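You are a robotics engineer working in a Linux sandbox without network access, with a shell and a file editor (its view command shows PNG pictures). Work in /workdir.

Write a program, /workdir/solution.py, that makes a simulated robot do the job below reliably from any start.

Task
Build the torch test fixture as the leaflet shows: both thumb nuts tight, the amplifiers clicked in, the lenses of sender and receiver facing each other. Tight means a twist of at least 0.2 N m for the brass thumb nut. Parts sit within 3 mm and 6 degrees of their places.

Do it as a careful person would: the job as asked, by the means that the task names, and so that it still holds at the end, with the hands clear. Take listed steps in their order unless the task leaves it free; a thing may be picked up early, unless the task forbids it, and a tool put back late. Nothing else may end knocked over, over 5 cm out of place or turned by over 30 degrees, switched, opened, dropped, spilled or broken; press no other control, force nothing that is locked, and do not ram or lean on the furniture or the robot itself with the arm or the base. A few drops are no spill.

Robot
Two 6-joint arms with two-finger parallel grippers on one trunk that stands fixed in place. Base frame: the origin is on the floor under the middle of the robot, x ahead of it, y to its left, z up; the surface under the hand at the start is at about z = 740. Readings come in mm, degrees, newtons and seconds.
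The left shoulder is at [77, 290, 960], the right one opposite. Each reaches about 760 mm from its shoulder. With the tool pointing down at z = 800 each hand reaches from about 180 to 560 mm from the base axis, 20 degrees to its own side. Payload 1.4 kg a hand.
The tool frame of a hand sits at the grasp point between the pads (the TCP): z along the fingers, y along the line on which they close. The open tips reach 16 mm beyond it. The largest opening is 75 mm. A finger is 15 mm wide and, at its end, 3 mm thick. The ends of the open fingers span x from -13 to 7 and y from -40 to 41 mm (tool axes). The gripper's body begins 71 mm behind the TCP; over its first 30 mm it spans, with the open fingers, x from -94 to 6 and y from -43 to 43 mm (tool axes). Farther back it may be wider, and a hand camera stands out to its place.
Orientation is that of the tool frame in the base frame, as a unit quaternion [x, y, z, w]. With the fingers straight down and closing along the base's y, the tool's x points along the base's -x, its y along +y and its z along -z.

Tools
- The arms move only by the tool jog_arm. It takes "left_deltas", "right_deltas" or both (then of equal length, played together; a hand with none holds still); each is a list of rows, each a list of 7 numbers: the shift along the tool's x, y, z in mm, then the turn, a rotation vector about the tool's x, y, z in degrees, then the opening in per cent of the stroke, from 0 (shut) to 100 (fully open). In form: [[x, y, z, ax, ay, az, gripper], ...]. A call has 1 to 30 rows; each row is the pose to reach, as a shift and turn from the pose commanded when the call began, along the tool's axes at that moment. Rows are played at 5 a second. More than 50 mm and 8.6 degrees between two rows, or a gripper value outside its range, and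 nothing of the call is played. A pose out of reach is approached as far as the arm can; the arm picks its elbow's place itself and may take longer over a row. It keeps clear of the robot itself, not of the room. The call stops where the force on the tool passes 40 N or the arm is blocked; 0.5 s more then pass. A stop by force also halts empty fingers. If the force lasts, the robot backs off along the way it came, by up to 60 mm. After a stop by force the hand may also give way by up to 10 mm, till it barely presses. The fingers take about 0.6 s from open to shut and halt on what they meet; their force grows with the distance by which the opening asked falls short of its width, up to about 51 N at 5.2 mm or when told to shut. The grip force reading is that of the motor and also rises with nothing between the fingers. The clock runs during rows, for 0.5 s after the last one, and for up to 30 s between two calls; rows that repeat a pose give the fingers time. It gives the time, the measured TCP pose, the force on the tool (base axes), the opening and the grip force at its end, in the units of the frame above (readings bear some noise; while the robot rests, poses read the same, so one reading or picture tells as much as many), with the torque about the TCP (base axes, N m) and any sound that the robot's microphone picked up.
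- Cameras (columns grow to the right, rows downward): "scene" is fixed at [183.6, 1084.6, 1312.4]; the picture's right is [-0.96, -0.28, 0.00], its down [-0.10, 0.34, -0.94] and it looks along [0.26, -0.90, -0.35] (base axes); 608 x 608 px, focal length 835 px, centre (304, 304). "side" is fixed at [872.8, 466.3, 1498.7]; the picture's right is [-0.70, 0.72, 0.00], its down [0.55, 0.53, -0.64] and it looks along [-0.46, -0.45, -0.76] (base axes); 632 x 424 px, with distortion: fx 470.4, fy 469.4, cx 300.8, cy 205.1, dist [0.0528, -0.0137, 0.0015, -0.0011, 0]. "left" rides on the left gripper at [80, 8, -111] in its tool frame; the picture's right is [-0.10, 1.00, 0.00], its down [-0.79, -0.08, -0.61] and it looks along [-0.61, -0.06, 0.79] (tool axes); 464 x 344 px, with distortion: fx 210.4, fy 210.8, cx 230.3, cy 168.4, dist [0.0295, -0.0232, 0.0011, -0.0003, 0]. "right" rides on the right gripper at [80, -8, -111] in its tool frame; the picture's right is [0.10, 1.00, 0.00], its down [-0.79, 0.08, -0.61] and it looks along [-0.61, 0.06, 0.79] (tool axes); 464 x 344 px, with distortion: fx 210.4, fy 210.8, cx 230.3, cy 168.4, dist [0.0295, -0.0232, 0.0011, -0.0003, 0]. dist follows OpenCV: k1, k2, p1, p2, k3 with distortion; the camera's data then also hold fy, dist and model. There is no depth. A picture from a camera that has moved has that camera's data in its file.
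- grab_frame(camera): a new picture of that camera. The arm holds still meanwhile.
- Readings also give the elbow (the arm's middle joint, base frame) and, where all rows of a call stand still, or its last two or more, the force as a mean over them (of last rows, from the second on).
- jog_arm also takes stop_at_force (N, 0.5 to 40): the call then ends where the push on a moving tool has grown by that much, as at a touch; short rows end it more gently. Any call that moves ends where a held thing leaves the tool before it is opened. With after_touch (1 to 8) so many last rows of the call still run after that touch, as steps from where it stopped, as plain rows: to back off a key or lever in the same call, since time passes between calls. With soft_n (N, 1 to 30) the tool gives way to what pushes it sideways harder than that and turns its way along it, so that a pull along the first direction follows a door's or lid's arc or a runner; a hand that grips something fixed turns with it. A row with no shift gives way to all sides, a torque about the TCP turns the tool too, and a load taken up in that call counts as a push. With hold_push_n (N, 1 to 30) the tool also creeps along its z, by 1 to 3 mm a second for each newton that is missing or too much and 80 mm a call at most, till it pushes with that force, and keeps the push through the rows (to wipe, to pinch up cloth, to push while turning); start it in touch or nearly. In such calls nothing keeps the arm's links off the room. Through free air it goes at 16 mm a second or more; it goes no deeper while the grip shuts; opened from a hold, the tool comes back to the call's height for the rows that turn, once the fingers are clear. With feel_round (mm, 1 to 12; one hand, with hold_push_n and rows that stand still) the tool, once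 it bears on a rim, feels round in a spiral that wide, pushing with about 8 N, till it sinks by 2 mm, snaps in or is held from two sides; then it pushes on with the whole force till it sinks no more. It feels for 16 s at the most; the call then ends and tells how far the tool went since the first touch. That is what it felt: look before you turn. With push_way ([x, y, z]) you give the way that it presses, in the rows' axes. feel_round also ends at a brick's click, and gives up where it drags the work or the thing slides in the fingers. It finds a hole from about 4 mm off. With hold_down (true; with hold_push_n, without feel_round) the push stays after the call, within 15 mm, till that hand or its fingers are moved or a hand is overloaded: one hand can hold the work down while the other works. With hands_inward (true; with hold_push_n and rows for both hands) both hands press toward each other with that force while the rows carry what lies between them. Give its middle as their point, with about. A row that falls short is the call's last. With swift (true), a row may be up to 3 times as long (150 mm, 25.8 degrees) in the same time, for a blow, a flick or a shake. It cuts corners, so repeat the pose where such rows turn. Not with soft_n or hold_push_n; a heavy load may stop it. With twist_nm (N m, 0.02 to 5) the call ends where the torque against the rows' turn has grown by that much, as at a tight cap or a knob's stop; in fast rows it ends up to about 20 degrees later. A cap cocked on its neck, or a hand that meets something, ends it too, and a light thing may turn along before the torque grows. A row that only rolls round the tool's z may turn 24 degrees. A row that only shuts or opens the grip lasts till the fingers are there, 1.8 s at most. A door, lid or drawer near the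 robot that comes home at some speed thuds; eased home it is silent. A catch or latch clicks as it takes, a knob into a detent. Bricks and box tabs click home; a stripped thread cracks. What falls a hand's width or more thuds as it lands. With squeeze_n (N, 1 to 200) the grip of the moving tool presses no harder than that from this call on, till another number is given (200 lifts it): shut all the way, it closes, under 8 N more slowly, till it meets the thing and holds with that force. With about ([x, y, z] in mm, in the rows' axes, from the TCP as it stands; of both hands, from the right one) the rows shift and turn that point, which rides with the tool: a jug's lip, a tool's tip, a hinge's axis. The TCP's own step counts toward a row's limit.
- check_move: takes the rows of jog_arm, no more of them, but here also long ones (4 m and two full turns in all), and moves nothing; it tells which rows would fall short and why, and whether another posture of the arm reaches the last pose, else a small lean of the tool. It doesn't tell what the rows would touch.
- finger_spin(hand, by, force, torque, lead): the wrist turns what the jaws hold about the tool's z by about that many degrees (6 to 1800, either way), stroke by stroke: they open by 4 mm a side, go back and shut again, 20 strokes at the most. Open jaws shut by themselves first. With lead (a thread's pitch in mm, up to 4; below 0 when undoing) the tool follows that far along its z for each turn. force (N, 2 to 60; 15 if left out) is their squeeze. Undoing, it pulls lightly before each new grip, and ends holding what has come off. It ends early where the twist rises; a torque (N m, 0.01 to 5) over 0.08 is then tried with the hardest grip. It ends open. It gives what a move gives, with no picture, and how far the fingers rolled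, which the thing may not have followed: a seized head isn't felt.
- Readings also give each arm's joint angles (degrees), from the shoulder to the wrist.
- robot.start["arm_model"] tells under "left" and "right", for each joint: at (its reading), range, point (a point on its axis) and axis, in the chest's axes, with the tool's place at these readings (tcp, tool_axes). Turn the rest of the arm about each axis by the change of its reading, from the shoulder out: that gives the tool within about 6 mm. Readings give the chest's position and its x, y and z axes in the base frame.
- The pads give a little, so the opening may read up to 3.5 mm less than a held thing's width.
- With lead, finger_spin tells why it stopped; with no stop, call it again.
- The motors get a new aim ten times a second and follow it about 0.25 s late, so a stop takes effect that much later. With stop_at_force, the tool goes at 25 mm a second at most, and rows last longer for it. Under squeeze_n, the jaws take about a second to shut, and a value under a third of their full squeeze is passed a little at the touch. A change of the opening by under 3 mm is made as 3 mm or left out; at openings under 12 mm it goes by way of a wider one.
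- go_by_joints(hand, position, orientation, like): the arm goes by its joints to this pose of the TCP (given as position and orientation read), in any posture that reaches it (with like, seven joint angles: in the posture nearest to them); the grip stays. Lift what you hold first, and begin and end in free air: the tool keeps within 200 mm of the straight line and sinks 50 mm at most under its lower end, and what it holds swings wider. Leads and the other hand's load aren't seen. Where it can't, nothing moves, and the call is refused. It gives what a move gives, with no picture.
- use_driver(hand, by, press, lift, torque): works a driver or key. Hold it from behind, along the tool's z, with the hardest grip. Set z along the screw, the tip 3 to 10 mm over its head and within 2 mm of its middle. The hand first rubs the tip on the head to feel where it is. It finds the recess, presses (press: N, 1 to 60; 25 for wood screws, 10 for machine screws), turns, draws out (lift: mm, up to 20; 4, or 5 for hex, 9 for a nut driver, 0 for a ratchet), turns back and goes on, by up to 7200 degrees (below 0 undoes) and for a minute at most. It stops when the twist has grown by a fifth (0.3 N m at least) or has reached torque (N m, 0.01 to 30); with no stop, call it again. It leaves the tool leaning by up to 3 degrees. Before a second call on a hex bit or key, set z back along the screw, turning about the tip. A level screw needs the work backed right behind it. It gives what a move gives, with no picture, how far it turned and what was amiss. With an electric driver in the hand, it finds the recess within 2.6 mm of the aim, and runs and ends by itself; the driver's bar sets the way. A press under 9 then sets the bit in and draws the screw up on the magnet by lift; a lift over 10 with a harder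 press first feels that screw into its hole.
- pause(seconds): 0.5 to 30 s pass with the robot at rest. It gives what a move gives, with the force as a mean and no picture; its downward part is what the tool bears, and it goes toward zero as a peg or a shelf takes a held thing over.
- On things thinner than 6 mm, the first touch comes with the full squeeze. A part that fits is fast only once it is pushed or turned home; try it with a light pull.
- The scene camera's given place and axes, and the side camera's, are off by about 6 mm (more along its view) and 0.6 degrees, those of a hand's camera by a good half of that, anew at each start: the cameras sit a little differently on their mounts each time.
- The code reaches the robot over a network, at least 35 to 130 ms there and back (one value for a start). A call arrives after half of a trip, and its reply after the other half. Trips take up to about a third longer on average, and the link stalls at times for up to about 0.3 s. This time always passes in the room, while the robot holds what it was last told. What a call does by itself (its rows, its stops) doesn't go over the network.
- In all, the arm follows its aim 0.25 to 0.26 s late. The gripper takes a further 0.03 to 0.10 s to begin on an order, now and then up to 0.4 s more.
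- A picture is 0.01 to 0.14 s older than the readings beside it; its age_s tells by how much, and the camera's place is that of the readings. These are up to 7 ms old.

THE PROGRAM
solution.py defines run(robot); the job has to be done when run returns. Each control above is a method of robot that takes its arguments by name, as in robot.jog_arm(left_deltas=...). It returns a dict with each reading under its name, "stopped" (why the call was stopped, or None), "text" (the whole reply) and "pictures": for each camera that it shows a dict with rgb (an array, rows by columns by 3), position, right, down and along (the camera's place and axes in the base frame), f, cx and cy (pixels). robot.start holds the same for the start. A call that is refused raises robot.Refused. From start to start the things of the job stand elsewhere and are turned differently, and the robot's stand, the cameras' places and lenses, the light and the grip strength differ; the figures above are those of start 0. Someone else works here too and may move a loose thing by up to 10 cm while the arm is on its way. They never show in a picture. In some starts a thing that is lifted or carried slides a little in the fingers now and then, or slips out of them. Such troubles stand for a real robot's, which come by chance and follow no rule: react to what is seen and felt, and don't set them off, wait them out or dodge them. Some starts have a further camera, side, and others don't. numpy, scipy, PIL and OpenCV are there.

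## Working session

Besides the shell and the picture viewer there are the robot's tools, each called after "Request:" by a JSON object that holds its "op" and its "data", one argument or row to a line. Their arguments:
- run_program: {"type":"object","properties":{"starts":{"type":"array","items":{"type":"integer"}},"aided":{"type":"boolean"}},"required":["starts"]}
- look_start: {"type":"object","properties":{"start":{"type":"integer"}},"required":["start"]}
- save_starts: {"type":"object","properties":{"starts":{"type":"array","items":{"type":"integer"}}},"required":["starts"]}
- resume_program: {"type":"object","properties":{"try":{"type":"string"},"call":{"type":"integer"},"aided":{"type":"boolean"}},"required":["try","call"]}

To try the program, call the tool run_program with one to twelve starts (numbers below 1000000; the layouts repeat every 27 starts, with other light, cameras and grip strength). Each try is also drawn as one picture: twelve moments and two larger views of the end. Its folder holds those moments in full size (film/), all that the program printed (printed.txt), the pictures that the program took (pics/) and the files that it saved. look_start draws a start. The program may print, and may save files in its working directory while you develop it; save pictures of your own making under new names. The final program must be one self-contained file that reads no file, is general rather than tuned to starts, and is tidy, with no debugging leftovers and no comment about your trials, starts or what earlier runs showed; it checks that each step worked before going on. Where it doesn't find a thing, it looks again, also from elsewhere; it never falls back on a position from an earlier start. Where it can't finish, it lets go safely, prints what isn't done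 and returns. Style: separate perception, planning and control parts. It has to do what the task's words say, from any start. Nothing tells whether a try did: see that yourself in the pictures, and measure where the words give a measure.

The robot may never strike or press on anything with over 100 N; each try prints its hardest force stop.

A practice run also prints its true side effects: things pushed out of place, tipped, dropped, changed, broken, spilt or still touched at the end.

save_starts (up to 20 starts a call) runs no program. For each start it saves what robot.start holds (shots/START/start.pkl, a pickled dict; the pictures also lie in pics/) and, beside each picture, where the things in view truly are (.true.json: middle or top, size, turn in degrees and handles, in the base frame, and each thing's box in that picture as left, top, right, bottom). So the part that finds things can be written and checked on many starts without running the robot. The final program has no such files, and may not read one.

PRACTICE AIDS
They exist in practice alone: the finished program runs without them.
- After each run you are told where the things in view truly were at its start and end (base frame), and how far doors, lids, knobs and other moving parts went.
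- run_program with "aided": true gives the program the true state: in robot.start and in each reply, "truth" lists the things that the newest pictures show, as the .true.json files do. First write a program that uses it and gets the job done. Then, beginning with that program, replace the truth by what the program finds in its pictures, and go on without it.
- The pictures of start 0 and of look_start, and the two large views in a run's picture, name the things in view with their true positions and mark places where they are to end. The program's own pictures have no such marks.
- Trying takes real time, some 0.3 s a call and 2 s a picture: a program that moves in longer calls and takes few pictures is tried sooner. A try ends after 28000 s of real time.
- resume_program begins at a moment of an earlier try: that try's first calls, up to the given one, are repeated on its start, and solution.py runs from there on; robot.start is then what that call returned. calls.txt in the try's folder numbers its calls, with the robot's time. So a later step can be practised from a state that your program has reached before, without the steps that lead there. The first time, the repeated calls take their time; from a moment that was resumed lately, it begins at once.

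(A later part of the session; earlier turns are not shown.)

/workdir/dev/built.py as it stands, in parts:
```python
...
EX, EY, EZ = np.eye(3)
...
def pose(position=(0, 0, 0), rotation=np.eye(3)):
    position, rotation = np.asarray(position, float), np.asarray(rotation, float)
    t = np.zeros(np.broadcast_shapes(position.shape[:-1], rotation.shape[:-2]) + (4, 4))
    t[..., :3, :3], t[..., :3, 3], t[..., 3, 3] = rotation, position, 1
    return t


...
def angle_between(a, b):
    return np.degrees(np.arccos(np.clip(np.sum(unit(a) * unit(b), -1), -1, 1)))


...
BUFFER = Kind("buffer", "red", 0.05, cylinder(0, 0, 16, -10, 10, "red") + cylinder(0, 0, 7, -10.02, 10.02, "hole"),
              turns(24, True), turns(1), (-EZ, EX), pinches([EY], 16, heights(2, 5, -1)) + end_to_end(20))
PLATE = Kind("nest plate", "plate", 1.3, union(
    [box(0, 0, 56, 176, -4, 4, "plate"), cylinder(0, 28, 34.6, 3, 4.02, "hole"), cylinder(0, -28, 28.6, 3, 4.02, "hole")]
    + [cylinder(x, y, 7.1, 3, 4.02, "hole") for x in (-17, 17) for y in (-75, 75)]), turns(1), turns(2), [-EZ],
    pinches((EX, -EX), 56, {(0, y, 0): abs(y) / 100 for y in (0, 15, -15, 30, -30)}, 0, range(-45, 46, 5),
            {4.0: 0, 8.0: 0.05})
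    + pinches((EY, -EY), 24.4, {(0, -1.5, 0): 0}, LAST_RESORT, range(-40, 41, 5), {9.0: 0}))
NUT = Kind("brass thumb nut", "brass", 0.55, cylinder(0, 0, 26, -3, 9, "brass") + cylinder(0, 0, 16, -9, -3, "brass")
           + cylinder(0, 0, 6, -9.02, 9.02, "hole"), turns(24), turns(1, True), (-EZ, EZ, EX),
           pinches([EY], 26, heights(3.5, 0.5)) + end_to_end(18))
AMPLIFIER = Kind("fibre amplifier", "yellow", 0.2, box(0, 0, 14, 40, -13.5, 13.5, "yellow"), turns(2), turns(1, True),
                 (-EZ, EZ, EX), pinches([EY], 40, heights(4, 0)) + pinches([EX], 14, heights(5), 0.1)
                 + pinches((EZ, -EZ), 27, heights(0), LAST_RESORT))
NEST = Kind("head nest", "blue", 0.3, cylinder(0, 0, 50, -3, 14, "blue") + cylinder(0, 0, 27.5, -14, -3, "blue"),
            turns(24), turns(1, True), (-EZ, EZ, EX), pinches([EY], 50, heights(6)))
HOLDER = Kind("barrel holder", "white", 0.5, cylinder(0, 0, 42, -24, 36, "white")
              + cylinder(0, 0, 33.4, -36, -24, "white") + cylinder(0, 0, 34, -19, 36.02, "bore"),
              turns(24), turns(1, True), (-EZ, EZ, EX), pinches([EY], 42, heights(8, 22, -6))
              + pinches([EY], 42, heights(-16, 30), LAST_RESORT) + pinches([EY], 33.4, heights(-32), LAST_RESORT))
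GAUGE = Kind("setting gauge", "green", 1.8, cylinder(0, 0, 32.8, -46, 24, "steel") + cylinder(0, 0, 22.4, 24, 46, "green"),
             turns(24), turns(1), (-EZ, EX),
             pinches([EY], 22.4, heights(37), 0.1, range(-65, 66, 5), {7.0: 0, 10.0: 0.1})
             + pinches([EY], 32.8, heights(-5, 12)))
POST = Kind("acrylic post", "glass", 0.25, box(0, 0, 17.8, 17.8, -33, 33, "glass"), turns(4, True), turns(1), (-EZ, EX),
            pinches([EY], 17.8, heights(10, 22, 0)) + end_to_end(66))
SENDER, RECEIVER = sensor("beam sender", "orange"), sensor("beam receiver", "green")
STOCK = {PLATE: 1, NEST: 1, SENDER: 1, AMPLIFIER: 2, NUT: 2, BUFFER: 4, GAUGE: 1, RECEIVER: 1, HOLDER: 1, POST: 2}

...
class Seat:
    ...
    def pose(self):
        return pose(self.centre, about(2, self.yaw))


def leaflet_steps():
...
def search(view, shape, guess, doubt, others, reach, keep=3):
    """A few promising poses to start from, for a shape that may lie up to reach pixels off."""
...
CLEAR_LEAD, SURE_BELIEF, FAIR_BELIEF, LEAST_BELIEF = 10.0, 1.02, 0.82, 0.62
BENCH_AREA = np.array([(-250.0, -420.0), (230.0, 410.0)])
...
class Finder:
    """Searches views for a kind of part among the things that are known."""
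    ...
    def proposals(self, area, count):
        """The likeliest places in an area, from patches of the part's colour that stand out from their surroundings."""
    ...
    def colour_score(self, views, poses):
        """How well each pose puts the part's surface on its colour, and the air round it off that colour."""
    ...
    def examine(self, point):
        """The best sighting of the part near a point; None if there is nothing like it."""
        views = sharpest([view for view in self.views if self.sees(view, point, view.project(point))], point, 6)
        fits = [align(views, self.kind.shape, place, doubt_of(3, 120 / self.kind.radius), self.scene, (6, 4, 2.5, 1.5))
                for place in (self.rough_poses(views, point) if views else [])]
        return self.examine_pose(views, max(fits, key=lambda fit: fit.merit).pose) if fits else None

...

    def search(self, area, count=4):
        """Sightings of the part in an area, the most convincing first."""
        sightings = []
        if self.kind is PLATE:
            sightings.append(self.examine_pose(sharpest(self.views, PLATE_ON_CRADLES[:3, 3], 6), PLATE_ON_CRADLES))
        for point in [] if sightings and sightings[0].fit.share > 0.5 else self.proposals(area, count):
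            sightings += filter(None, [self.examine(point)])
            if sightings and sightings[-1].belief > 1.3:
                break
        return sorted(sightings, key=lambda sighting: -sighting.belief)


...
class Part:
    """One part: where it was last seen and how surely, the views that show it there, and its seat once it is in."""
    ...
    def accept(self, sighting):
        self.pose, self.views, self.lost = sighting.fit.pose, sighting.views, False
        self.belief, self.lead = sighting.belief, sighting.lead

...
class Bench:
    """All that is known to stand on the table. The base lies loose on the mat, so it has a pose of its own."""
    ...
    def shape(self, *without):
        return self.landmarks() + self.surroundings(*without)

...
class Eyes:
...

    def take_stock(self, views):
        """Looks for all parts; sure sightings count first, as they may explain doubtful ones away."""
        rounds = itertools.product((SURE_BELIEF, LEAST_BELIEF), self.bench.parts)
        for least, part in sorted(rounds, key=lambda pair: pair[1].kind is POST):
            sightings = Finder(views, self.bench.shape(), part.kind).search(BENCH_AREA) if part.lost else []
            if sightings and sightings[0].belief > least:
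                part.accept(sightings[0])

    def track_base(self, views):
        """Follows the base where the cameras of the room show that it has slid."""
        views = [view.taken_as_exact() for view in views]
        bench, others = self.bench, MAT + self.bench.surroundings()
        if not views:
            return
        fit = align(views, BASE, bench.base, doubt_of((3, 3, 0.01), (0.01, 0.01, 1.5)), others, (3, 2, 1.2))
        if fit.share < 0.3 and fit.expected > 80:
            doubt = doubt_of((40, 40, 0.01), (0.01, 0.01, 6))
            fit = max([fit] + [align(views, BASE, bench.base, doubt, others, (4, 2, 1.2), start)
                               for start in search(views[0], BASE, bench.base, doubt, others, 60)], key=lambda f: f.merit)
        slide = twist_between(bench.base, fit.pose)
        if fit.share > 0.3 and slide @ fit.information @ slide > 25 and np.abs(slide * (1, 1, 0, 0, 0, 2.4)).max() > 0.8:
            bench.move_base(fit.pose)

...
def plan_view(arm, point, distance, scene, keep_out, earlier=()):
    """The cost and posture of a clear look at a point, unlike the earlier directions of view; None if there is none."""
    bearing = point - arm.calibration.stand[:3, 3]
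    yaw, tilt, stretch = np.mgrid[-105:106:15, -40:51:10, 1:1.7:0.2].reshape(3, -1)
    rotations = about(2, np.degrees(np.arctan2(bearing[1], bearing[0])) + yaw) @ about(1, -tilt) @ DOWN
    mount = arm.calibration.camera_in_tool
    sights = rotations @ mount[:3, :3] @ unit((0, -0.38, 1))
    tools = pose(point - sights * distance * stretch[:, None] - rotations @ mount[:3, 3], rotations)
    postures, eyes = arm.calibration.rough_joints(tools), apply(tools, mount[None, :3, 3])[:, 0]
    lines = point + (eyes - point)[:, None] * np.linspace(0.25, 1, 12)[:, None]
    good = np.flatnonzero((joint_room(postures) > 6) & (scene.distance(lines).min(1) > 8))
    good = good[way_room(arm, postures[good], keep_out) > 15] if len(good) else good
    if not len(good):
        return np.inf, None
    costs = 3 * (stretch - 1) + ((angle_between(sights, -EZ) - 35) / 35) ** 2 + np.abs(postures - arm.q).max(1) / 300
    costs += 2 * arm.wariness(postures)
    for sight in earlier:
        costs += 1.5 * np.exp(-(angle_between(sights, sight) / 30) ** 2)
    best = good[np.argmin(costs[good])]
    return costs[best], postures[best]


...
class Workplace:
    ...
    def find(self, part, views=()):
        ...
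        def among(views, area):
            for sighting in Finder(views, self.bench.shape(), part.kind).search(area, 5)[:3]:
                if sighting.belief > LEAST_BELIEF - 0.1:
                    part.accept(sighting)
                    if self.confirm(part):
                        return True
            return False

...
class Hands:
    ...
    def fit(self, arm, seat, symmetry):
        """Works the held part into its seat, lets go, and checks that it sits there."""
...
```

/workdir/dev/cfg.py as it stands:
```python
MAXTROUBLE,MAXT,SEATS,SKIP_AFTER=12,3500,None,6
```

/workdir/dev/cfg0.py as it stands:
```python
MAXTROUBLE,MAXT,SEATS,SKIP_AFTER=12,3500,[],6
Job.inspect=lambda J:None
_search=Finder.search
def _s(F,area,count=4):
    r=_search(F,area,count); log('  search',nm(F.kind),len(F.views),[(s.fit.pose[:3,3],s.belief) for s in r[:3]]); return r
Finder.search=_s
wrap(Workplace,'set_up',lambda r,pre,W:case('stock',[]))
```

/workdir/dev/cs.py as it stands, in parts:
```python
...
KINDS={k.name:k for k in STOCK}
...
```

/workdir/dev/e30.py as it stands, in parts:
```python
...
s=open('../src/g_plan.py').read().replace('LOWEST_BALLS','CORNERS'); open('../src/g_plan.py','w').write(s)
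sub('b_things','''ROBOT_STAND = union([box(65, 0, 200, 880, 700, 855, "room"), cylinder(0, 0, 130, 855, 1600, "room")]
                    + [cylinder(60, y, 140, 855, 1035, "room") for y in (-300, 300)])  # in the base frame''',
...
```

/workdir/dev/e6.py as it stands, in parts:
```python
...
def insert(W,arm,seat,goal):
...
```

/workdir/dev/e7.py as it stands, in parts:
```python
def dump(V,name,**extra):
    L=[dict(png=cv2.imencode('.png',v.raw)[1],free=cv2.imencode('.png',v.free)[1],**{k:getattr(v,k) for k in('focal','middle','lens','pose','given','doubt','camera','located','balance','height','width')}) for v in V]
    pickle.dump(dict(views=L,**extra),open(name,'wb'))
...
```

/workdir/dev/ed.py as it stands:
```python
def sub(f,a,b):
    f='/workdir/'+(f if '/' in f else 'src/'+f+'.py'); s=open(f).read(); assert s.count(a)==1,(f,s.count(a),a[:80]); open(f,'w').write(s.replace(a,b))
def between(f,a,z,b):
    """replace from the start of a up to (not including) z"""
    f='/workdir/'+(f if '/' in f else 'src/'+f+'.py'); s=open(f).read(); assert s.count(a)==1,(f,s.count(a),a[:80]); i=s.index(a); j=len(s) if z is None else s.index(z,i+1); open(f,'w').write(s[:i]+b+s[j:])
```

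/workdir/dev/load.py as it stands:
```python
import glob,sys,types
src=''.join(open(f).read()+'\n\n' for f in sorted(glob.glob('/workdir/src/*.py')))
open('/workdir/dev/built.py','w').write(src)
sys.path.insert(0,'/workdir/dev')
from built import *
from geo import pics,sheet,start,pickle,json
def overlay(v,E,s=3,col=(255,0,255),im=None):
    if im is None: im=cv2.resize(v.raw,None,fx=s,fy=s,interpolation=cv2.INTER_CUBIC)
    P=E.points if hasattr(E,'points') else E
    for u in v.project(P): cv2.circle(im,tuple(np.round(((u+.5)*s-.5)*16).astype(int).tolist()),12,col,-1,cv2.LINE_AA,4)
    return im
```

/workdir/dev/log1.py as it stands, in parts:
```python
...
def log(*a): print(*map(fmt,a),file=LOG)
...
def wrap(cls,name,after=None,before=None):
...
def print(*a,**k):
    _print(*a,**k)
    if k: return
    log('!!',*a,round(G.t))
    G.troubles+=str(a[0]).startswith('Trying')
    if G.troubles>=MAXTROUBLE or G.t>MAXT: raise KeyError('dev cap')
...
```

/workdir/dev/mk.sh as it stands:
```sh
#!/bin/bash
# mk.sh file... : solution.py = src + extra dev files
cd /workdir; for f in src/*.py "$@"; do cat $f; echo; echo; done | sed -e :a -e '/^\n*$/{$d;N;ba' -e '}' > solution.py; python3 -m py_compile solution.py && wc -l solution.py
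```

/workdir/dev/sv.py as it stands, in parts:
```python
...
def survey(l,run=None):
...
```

View /workdir/v/t7.png

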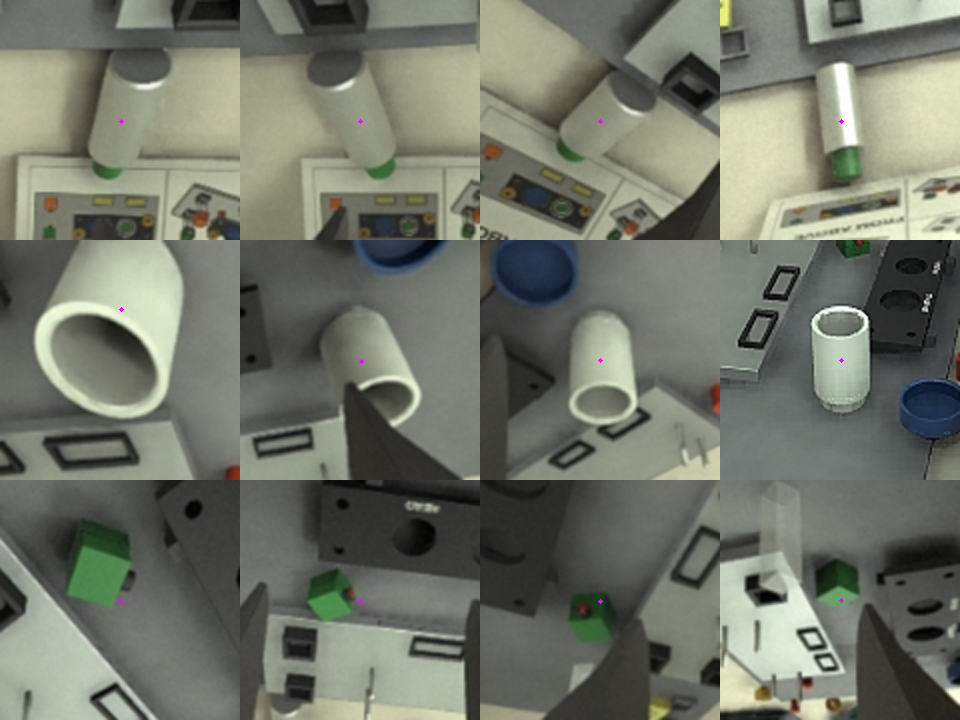

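```bash
cd /workdir/dev && export OMP_NUM_THREADS=1 && cat > bel.py <<'E'
from sv import *
import sys
nm=lambda k:k.name.split()[-1][:4]
def work(l):
    c=survey(l); B=Bench(); B.obstacles=c['bench'].obstacles; R=[]
    for p,(n,P,lost,b) in zip(B.parts,pickle.load(open(f'det_{l}.pkl','rb'))):
        if p.kind in(PLATE,NEST,SENDER,AMPLIFIER,NUT,BUFFER) and not lost: p.pose,p.lost=P,False
    for k in (GAUGE,HOLDER,RECEIVER,POST):
        F=Finder(c['views'],B.shape(),k); T=[np.array(t['centre'])-c['F'] for t in c['truth'] if t['name']==k.name]
        for i,pt in enumerate(F.proposals(BENCH_AREA,6 if k in (HOLDER,POST) else 3)):
            s=F.examine(pt)
            if s: R.append((l,nm(k),i,min(np.linalg.norm(s.fit.pose[:3,3]-t) for t in T),F.colour_score(s.views,s.fit.pose[None])[0],s.fit.share,s.fit.merit,s.fit.pose[:3,3].round()))
    return R
if __name__=='__main__':
    import multiprocessing as mp
    pickle.dump(sum(mp.Pool(2).map(work,range(27),1),[]),open('bel.pkl','wb'))
E
time python3 bel.py; python3 - <<'E'
import pickle,numpy as np
R=pickle.load(open('/workdir/dev/bel.pkl','rb'))
for k in('gaug','hold','rece','post'):
    seen=set(); T=[]
    for r in R:
        key=(r[0],tuple(np.round(r[7]/30)))
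        if r[1]==k and r[3]<9 and key not in seen: seen.add(key); T.append(r)
    print(k,'TRUE',len(T),' '.join(f'{r[0]}#{r[2]}:{r[4]:.2f}/{r[5]:.2f}' for r in sorted(T,key=lambda r:r[4]+r[5])[:16]))
    Fa=[r for r in R if r[1]==k and r[3]>=9]
    print(k,'FALSE',' '.join(f'{r[0]}d{min(r[3],99):.0f}:{r[4]:.2f}/{r[5]:.2f}' for r in sorted(Fa,key=lambda r:-r[4]-1.5*r[5])[:16]))
E
```

```text
gaug TRUE 27 23#1:0.16/0.21 8#1:0.08/0.44 6#1:0.15/0.43 7#1:0.14/0.54 2#1:0.50/0.31 14#1:0.57/0.25 9#1:0.54/0.31 25#0:0.52/0.34 21#1:0.53/0.34 18#1:0.38/0.48 0#0:0.55/0.33 15#1:0.33/0.56 11#0:0.55/0.35 1#1:0.55/0.37 22#0:0.56/0.36 20#1:0.50/0.43
gaug FALSE 6d99:0.59/0.21 24d99:0.60/0.17 17d99:0.52/0.17 10d99:0.51/0.17 22d99:0.49/0.17 2d99:0.32/0.27 20d90:0.56/0.09 18d17:0.31/0.26 5d99:0.49/0.13 8d99:0.45/0.16 5d99:0.34/0.23 23d99:0.50/0.12 18d99:0.52/0.11 16d99:0.43/0.16 2d99:0.49/0.12 19d99:0.49/0.12
hold TRUE 26 18#0:0.20/0.27 7#1:0.18/0.64 5#0:0.24/0.58 21#0:0.18/0.69 11#0:0.33/0.58 0#0:0.31/0.62 6#5:0.20/0.74 25#2:0.24/0.70 8#2:0.40/0.56 20#0:0.30/0.70 12#0:0.48/0.52 16#0:0.47/0.57 22#0:0.38/0.69 17#0:0.42/0.66 1#2:0.42/0.71 9#0:0.43/0.69
hold FALSE 26d22:0.47/0.28 23d11:0.46/0.27 23d10:0.54/0.21 18d9:0.29/0.26 5d99:0.38/0.19 7d99:0.32/0.23 5d99:0.39/0.17 12d30:0.32/0.21 14d21:0.32/0.19 18d99:0.26/0.22 2d15:0.36/0.14 26d99:0.28/0.19 8d99:0.25/0.21 1d99:0.41/0.08 6d99:0.27/0.16 17d31:0.13/0.25
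rece TRUE 27 9#0:0.65/0.28 0#0:0.65/0.28 16#0:0.49/0.47 26#0:0.67/0.36 23#0:0.63/0.42 4#0:0.69/0.37 15#0:0.60/0.46 11#0:0.70/0.41 6#0:0.69/0.43 7#0:0.80/0.33 25#0:0.74/0.46 17#0:0.74/0.46 3#0:0.71/0.51 24#0:0.73/0.49 1#0:0.78/0.45 2#0:0.77/0.48
rece FALSE 11d99:0.51/0.13 2d99:0.37/0.17 22d99:0.35/0.16 2d99:0.43/0.06 0d84:0.46/0.02 3d99:0.38/0.07 1d99:0.45/0.00 5d99:0.45/0.00 15d99:0.21/0.16 26d99:0.45/0.00 24d99:0.39/0.00 12d99:0.32/0.04 18d99:0.33/0.00 5d99:0.32/0.00 4d99:0.14/0.12 16d99:0.31/0.00
post TRUE 53 12#2:0.30/0.22 7#2:0.44/0.09 19#0:0.47/0.06 8#1:0.48/0.17 0#2:0.62/0.07 6#0:0.57/0.14 14#4:0.62/0.09 26#0:0.69/0.12 1#4:0.75/0.08 23#0:0.69/0.14 13#0:0.70/0.13 19#1:0.69/0.16 20#1:0.58/0.31 11#1:0.57/0.33 2#0:0.52/0.41 22#0:0.73/0.21
post FALSE 20d99:0.58/0.26 10d99:0.62/0.21 7d99:0.49/0.28 21d99:0.55/0.23 9d99:0.64/0.14 3d99:0.60/0.16 4d99:0.63/0.14 22d99:0.59/0.16 0d99:0.54/0.19 12d99:0.66/0.10 16d99:0.60/0.13 8d99:0.66/0.10 1d99:0.64/0.11 1d99:0.57/0.15 18d99:0.45/0.22 17d99:0.59/0.13
real	2m16.135s
user	4m13.462s
sys	0m7.623s
```

```bash
cd /workdir && export OMP_NUM_THREADS=1 && python3 - <<'E'
import sys; sys.path.insert(0,'dev')
from ed import *
between('f_eyes','    def take_stock','    def track_base','''    def take_stock(self, views):
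        """Looks for all parts, the plainest first, so that these are not taken for the paler ones."""
        for part in self.bench.parts:
            sightings = Finder(views, self.bench.shape(), part.kind).search(BENCH_AREA)
            if sightings and sightings[0].belief > LEAST_BELIEF:
                part.accept(sightings[0])

''')
sub('b_things','STOCK = {PLATE: 1, NEST: 1, SENDER: 1, AMPLIFIER: 2, NUT: 2, BUFFER: 4, GAUGE: 1, RECEIVER: 1, HOLDER: 1, POST: 2}','STOCK = {PLATE: 1, NEST: 1, SENDER: 1, RECEIVER: 1, AMPLIFIER: 2, NUT: 2, BUFFER: 4, GAUGE: 1, HOLDER: 1, POST: 2}')
sub('e_find','def search(self, area, count=4):','def search(self, area):')
sub('e_find','self.proposals(area, count):','self.proposals(area, 5):')
sub('i_workplace','.search(area, 5)[:3]','.search(area)[:3]')
sub('dev/cfg0.py','def _s(F,area,count=4):\n    r=_search(F,area,count)','def _s(F,area):\n    r=_search(F,area)')
sub('g_plan','np.mgrid[-105:106:15, -40:51:10, 1:1.7:0.2]','np.mgrid[-105:106:15, -40:51:10, 1:2.3:0.2]')
E
time python3 dev/det.py 6 7 23 8 18 19; cd dev;  python3 - <<'E'
from sv import *
c=survey(7); B=Bench(); B.obstacles=c['bench'].obstacles
for p,(n,P,l,b) in zip(B.parts,pickle.load(open('det_7.pkl','rb'))):
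    if not l: p.pose,p.lost=P,False
    if p.kind is POST: print(n,None if l else P[:3,3].round(),b)
F=Finder(c['views'],B.shape(),POST); print([p.round() for p in F.proposals(BENCH_AREA,5)])
for s in F.search(BENCH_AREA): print('   ',s.fit.pose[:3,3].round(),round(angle_between(s.fit.pose[:3,2],EZ)),'b %.2f share %.2f merit %.0f'%(s.belief,s.fit.share,s.fit.merit),len(s.views))
E
```

```text
 6 buff(b0.86 linf) hold(b0.95 l91) gaug(b0.82 linf) post(b0.97 linf) t=38
 7 hold(b0.82 l51) gaug(b0.93 linf) MISS post[-200. -304.  773.]T0 t=33
23 hold(b0.76 l10) gaug(b0.97 linf) ampl(b0.94 l59) t=28
 8 hold(b0.96 l53) gaug(b0.78 linf) post(b0.91 linf) t=29
18 hold(b0.89 l98) t=30
19 send(b1.35 l8 T87/0) post(b0.75 linf) ampl(b0.97 l14) t=31
acrylic post [-171. -266.  781.] 1.3288404478447475
acrylic post None 0.0
[array([-198., -304.,  749.]), array([-174.,  284.,  749.]), array([ 210., -108.,  782.]), array([-206., -336.,  782.]), array([-50., 284., 749.])]
    [-201. -313.  773.] 0 b 0.61 share 0.05 merit -26 5
    [-198. -320.  749.] 90 b 0.59 share 0.09 merit -17 4
    [208. -77. 749.] 90 b 0.41 share 0.05 merit -6 6
    [-157.  282.  757.] 90 b 0.41 share 0.25 merit 2 6
real	1m38.312s
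user	2m57.493s
sys	0m9.891s
```

```bash
cd /workdir && cat dev/log1.py dev/lg.sh; cat dev/cs.py | head -60
```

```text
import pickle,time,traceback
np.set_printoptions(precision=1,suppress=True,linewidth=250)
LOG=open('log.txt','w',buffering=1)
MAXTROUBLE,MAXT,SEATS,SKIP_AFTER,CASES=8,3000,None,None,True
class G: w0=time.time(); inrobot=0; inpic=0; npic=0; troubles=0; t=0; calls=0; truth=[]; F=None; job=None; pics=0; keep=[]
def fmt(a):
    if isinstance(a,(float,np.floating)): return f'{a:.2f}'.rstrip('0').rstrip('.')
    if isinstance(a,np.ndarray): return '['+' '.join(f'{x:.1f}' if abs(x)<99 else f'{x:.0f}' for x in a.ravel())+']'
    if isinstance(a,(list,tuple)): return '('+' '.join(map(fmt,a))+')'
    return str(a)
def log(*a): print(*map(fmt,a),file=LOG)
def clocks(): return f'| wall {time.time()-G.w0:.0f} cpu {time.process_time():.0f} rob {G.inrobot:.0f} pic {G.inpic:.0f}/{G.npic}'
def nm(k): return k.name.split()[-1][:4]
def tr(kind,place):
    T=[t for t in G.truth if t['name']==kind.name]
    if not T or G.F is None or place is None: return ''
    c=apply(place,(3*('beam' in kind.name),0,0)); t=min(T,key=lambda t:np.linalg.norm(np.array(t['centre'])-G.F-c))
    return 'TRUE'+fmt(np.array(t['centre'])-G.F-c)+f" t{t['tilt']}/{angle_between(place[:3,2],EZ):.0f} y{t['yaw']:.0f}"
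class Spy:
    def __init__(s,r):
        s.r=r; s.start=r.start; s.Refused=r.Refused; G.truth=r.start.get('truth') or []
        pl=[t for t in G.truth if t['name']=='nest plate']
        if pl and G.F is None: G.F=np.array([pl[0]['centre'][0]+150,pl[0]['centre'][1],0])
    def __getattr__(s,n):
        def f(**k):
            G.calls+=1; w=time.time(); r=getattr(s.r,n)(**k); w=time.time()-w; G.inrobot+=w*(n!='grab_frame'); G.inpic+=w*(n=='grab_frame'); G.npic+=n=='grab_frame'; G.t=r.get('time_s',G.t); G.last=r
            if r.get('truth'): G.truth=r['truth']+[t for t in G.truth if t['name'] not in {u['name'] for u in r['truth']}]
            if r.get('heard'): log('   heard',r['heard'],G.t)
            if 'out of reach' in r.get('text',''): log('   SHORT',[l for l in r['text'].split('\n') if 'out of reach' in l][0][:200],G.t)
            if r.get('stopped'): log('   STOP',r['stopped'][:150],G.t,'call',G.calls)
            return r
        return f
def wrap(cls,name,after=None,before=None):
    holder=cls if isinstance(cls,dict) else cls.__dict__; raw=holder[name]; static=isinstance(raw,staticmethod); f=raw.__func__ if static else raw
    def g(*a,**k):
        pre=before(*a,**k) if before else None
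        r=f(*a,**k)
        if after:
            try: after(r,pre,*a,**k)
            except Exception: log('LOGERR',name,traceback.format_exc()[-300:])
        return r
    if isinstance(cls,dict): cls[name]=g
    else: setattr(cls,name,staticmethod(g) if static else g)
def vdump(v): return dict(png=cv2.imencode('.png',v.raw)[1],free=cv2.imencode('.png',v.free)[1],**{k:getattr(v,k) for k in('focal','middle','lens','pose','given','doubt','camera','located','balance','height','width','posture')})
def bdump(B): return dict(base=B.base,obstacles=[[getattr(o,f) for f in Shape.FIELDS] for o in B.obstacles],parts=[(p.kind.name,p.pose,p.lost,bool(p.seat)) for p in B.parts])
def case(tag,views,**extra):
    G.pics+=1
    if CASES or tag=='survey': pickle.dump(dict(views=[vdump(v) for v in views],bench=bdump(G.job.bench),truth=G.truth,F=G.F,t=G.t,arms=[dict(q=a.q,cal=dict(a.calibration.__dict__,records=[]),opening=a.opening) for a in G.job.arms],**extra),open(f'case_{G.pics:03d}_{tag}.pkl','wb'))
    return G.pics
def stock(r,pre,W):
    for a in W.arms: log(a.hand,'mount',(a.calibration.camera_in_tool-a.calibration.first_mount)[:3,3],'off',a.calibration.values[:6])
    for p in W.bench.parts: log(' ',nm(p.kind),'LOST' if p.lost else (p.position,p.belief,min(p.lead,99),tr(p.kind,p.pose)))
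    log('SET UP',G.t,list(W.eyes.fixed),clocks())
wrap(Workplace,'set_up',stock)
wrap(Eyes,'calibrate',lambda r,pre,E,arm,V:log('calibrate',arm.hand,r,''.join(str(int(v.located)) for v in V),G.t))
wrap(globals(),'find_leaflet',lambda r,pre,V:log('leaflet',r.centre[0],'case',case('survey',V)))
wrap(Workplace,'find',lambda r,pre,W,p,*a:log(' FIND',nm(p.kind),r,p.position if r else '',G.t),lambda W,p,*a:log(' find..',nm(p.kind)))
def sighted(r,pre,E,p,V):
    n=case('sight_'+nm(p.kind),V,index=E.bench.parts.index(p),result=r and r.fit.pose)
    if r is None: return log('  sight none')
    s,a=p.kind.offset(p.pose,r.fit.pose); log(f'  sight#{n}',nm(p.kind),''.join(v.camera[0].upper() if v.located else v.camera[0] for v in V),'b',r.belief,'sh',r.fit.share,'lead',round(min(r.lead,99)),'moved',s,round(a),tr(p.kind,r.fit.pose))
wrap(Eyes,'sight',sighted)
def held(r,pre,E,arm,V):
    n=case('held_'+nm(arm.held.kind),V,index=E.bench.parts.index(arm.held),in_hand=arm.in_hand,mount=arm.calibration.camera_in_tool,result=r)
    log(f'  held#{n}',int(V[0].located),'unseen' if r is None else twist_between(arm.in_hand,r),tr(arm.held.kind,arm.tool@(arm.in_hand if r is None else r)))
wrap(Eyes,'sight_held',held)
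wrap(Bench,'move_base',lambda r,pre,B,b:log('  BASE',twist_between(pose(),b)))
wrap(Job,'work_on',None,lambda J,s:log('==',nm(s.kind),np.array(s.centre[:2]),'t',round(G.t),'call',G.calls,clocks()))
wrap(Job,'inspect',None,lambda J:log('== inspect t',round(G.t)))
wrap(Job,'recover',None,lambda J:log(' recover',G.t))
wrap(Hands,'hover_over',lambda r,pre,H,p,s:log(' pick',r.arm.hand,p.position,'cost',r.cost,'tilt',round(tilt_of(r.tool)),'w',r.width))
wrap(Hands,'close_in',lambda r,pre,arm,tool:log('  at grasp',arm.error(tool,PAD_CENTRE)[:3]@tool[:3,:3],arm.error(tool)[3:],'n',G.calls-pre),lambda *a:G.calls)
wrap(Hands,'pick',lambda r,pre,*a:log('  holding',r.opening,G.last.get(r.hand+'_finger_force')))
wrap(Hands,'carry',lambda r,pre,H,arm,home,h:log(' carried',r,'to',home[:3,3],'tilt',round(tilt_of(arm.tool)),'over',arm.held.position[2]-home[2,3]-h))
def trimmed(r,pre,arm,target,point=np.zeros(3),**k): G.trim=(arm.error(target,point),G.calls-pre)
wrap(Arm,'trim',trimmed,lambda *a,**k:G.calls)
wrap(Hands,'peck',lambda r,pre,arm,entry,mouth:log('  peck',int(r),'trim',G.trim[0][[0,1,5]],G.trim[1],'down',G.down,'end',arm.error(entry,mouth),'sag',arm.sag[3:]))
wrap(Arm,'work_down',None,lambda arm,way,f,pt,*a:setattr(G,'down',apply(arm.tool,pt)[2]))
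wrap(Hands,'sink',lambda r,pre,arm,seat,entry,mouth:log('  sink',int(r),arm.error(entry,mouth),'of',seat.travel,'n',G.calls-pre),lambda *a:G.calls)
wrap(Hands,'check_seat',lambda r,pre,H,p,s,V:log(' SEATED',nm(p.kind),*p.kind.offset(H.bench.goal(s),p.pose),tr(p.kind,s.pose)))
wrap(globals(),'plan_stroke',lambda r,pre,*a:log(' strokes',r and (r[0].hand,r[2],'tilt',round(tilt_of(r[1])))))
def let_go(arm,opening): G.end=(arm.moment.copy(),arm.opening,arm.tool,(arm.aim-arm.q) if arm.aim is not None else None)
wrap(Arm,'let_go',None,let_go)
wrap(Hands,'stroke',lambda r,pre,H,arm,nut,sweep,last:log('  stroke',round(r[0]),int(r[1]),'e0',getattr(G,'e0',None),'mz',round(G.end[0][2],2),'op',G.end[1],'z',nut.position[2],round(G.t)))
wrap(Hands,'swing_back',lambda r,pre,arm,tool,c,a:setattr(G,'e0',(arm.error(tool,PAD_CENTRE)[:3]@tool[:3,:3],G.calls-pre)),lambda *a:G.calls)
_glide=Arm.glide
def glide(arm,corners,*a,**k):
    q0=arm.q
    try: _glide(arm,corners,*a,**k)
    except Stopped as e:
        log('   glide',str(e)[:30],arm.hand,'from',q0,'to',np.array(corners[-1]),'at',arm.q,traceback.extract_stack()[-2].name,traceback.extract_stack()[-3].name); raise
Arm.glide=glide
_wd=Arm.work_down
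def wd(arm,way,force,point,*a,**k):
    _wd(arm,way,force,point,*a,**k)
    if force>8.5:
        t=None
        if G.truth:
            G.spy.grab_frame(camera=arm.hand); t=tr(arm.held.kind,arm.held.pose)
        log('   press',force,'z',apply(arm.tool,point)[2],'F',np.array(G.last[arm.hand+'_contact_force']) if arm.hand+'_contact_force' in G.last else '',t)
Arm.work_down=wd
_choose=Job.work_on
def work_on(J,seat):
    G.tries=getattr(G,'tries',{}); G.tries[seat]=G.tries.get(seat,0)+1
    if SKIP_AFTER and G.tries[seat]>SKIP_AFTER:
        log('SKIPPING',nm(seat.kind)); gone=[seat]
        for s in J.seats:
            if s.host in gone: gone.append(s)
        for arm in J.arms:
            if arm.held: J.hands.put_aside(arm)
        J.seats[:]=[s for s in J.seats if s not in gone]; return
    _choose(J,seat)
Job.work_on=work_on
_run=run; _init=Job.__init__
def init(s,r):
    _init(s,r); G.job=s; G.spy=r
    if SEATS is not None: s.seats=[s.seats[i] for i in SEATS]
Job.__init__=init
_print=print
def print(*a,**k):
    _print(*a,**k)
    if k: return
    log('!!',*a,round(G.t))
    G.troubles+=str(a[0]).startswith('Trying')
    if G.troubles>=MAXTROUBLE or G.t>MAXT: raise KeyError('dev cap')
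def run(robot):
    t=time.process_time()
    try: _run(Spy(robot))
    except Exception as e: log(traceback.format_exc()[-900:] if 'dev cap' not in str(e) else 'CAP'); _print('CRASH' if 'dev cap' not in str(e) else 'CAP')
    log('END',G.t,'calls',G.calls,clocks())
#!/bin/bash
sed 's/np.True_/1/g; s/np.False_/0/g; s/np.float64//g; s/array//g; s/  */ /g; s/\[ /[/g; s/ \]/]/g; s/ {}//; s/999999*[0-9]//g; s/000000*[0-9]//g' "$@"
"""load saved cases"""
from load import *
import glob,re
KINDS={k.name:k for k in STOCK}
def mkview(d):
    v=View.__new__(View); d=dict(d); v.raw=cv2.imdecode(d.pop('png'),-1); fr=cv2.imdecode(d.pop('free'),-1); v.__dict__.update(d); v.free=fr; v.set_balance(v.balance); return v
def load_case(path):
    c=pickle.load(open(path,'rb')); c['views']=[mkview(d) for d in c['views']]; B=Bench(); b=c['bench']; B.base=b['base']; B.obstacles=[Shape(*o) for o in b['obstacles']]
    seats=leaflet_steps()
    for p,(n,po,lost,seat) in zip(B.parts,b['parts']):
        p.pose,p.lost=po,lost
        if seat: p.seat=min((s for s in seats if s.kind is p.kind),key=lambda s:np.linalg.norm(np.array(s.centre)-p.position))
    c['bench']=B; c['part']=B.parts[c['index']] if 'index' in c else None; return c
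def cpath(run,n): return glob.glob(f'/workdir/runs/{run}/case_{n:03d}_*.pkl')[0]
def true_of(c,kind,place):
    T=[t for t in c['truth'] if t['name']==kind.name]
    if not T: return None
    p=apply(place,(3*('beam' in kind.name),0,0)); t=min(T,key=lambda t:np.linalg.norm(np.array(t['centre'])-c['F']-p)); return np.array(t['centre'])-c['F']-p,t
def crop(v,shape,others,s=5,half=45,extra=None):
    E=visible_edges(v,shape,others); im=overlay(v,E,s)
    if extra is not None: im=overlay(v,visible_edges(v,extra,others),s,(0,255,255),im)
    u=v.project(shape.centre.mean(0)); x0,y0=np.clip(u-half,0,[v.width-2*half,v.height-2*half]).astype(int)
    return im[y0*s:(y0+2*half)*s,x0*s:(x0+2*half)*s]
def save(ims,name,cols=4):
    ims=ims+[ims[0]*0]*(-len(ims)%cols); cv2.imwrite('/workdir/v/'+name,np.concatenate([np.concatenate(ims[i:i+cols],1) for i in range(0,len(ims),cols)])[...,::-1])
np.set_printoptions(precision=1,suppress=True,linewidth=200)
def arms_of(c):
    A=[]
    for h,d in zip(HANDS,c['arms']):
        a=Arm.__new__(Arm); a.hand=h; a.q=d['q']; a.heading=np.zeros(6); a.opening=d['opening']; a.held=None; a.in_hand=None; a.load=0; a.sag=np.zeros(6); a.grip=a.opening; a.mishaps=[]
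        a.calibration=Calibration.__new__(Calibration); a.calibration.__dict__.update(d['cal']); A.append(a)
    A[0].partner,A[1].partner=A[::-1]; return A
def place_of(c):
    W=Workplace.__new__(Workplace); W.bench=c['bench']; W.arms=arms_of(c); W.keep_out=[]; return W
```

```bash
cd /workdir && python3 - <<'E'
import sys; sys.path.insert(0,'dev')
from ed import *
sub('dev/cs.py',"    seats=leaflet_steps()\n","    seats=leaflet_steps(); B.parts=[Part(KINDS[x[0]]) for x in b['parts']]\n")
sub('dev/log1.py',"wrap(Job,'inspect'","wrap(Job,'move_aside',None,lambda J,p:log(' ASIDE',nm(p.kind),p.position))\nwrap(Job,'inspect'")
sub('dev/log1.py',"'w',r.width))","'w',r.width,'skew'*bool(r.skew),r.skew or ''))")
E
echo "MAXTROUBLE,MAXT,SEATS,SKIP_AFTER=14,4200,None,8" > dev/cfg.py; dev/mk.sh dev/log1.py dev/cfg.py; df -h /workdir | tail -1; du -sh runs
```

```text
2685 solution.py
/dev/vda        252G  5.9G   76G   8% /
3.5G	runs
```

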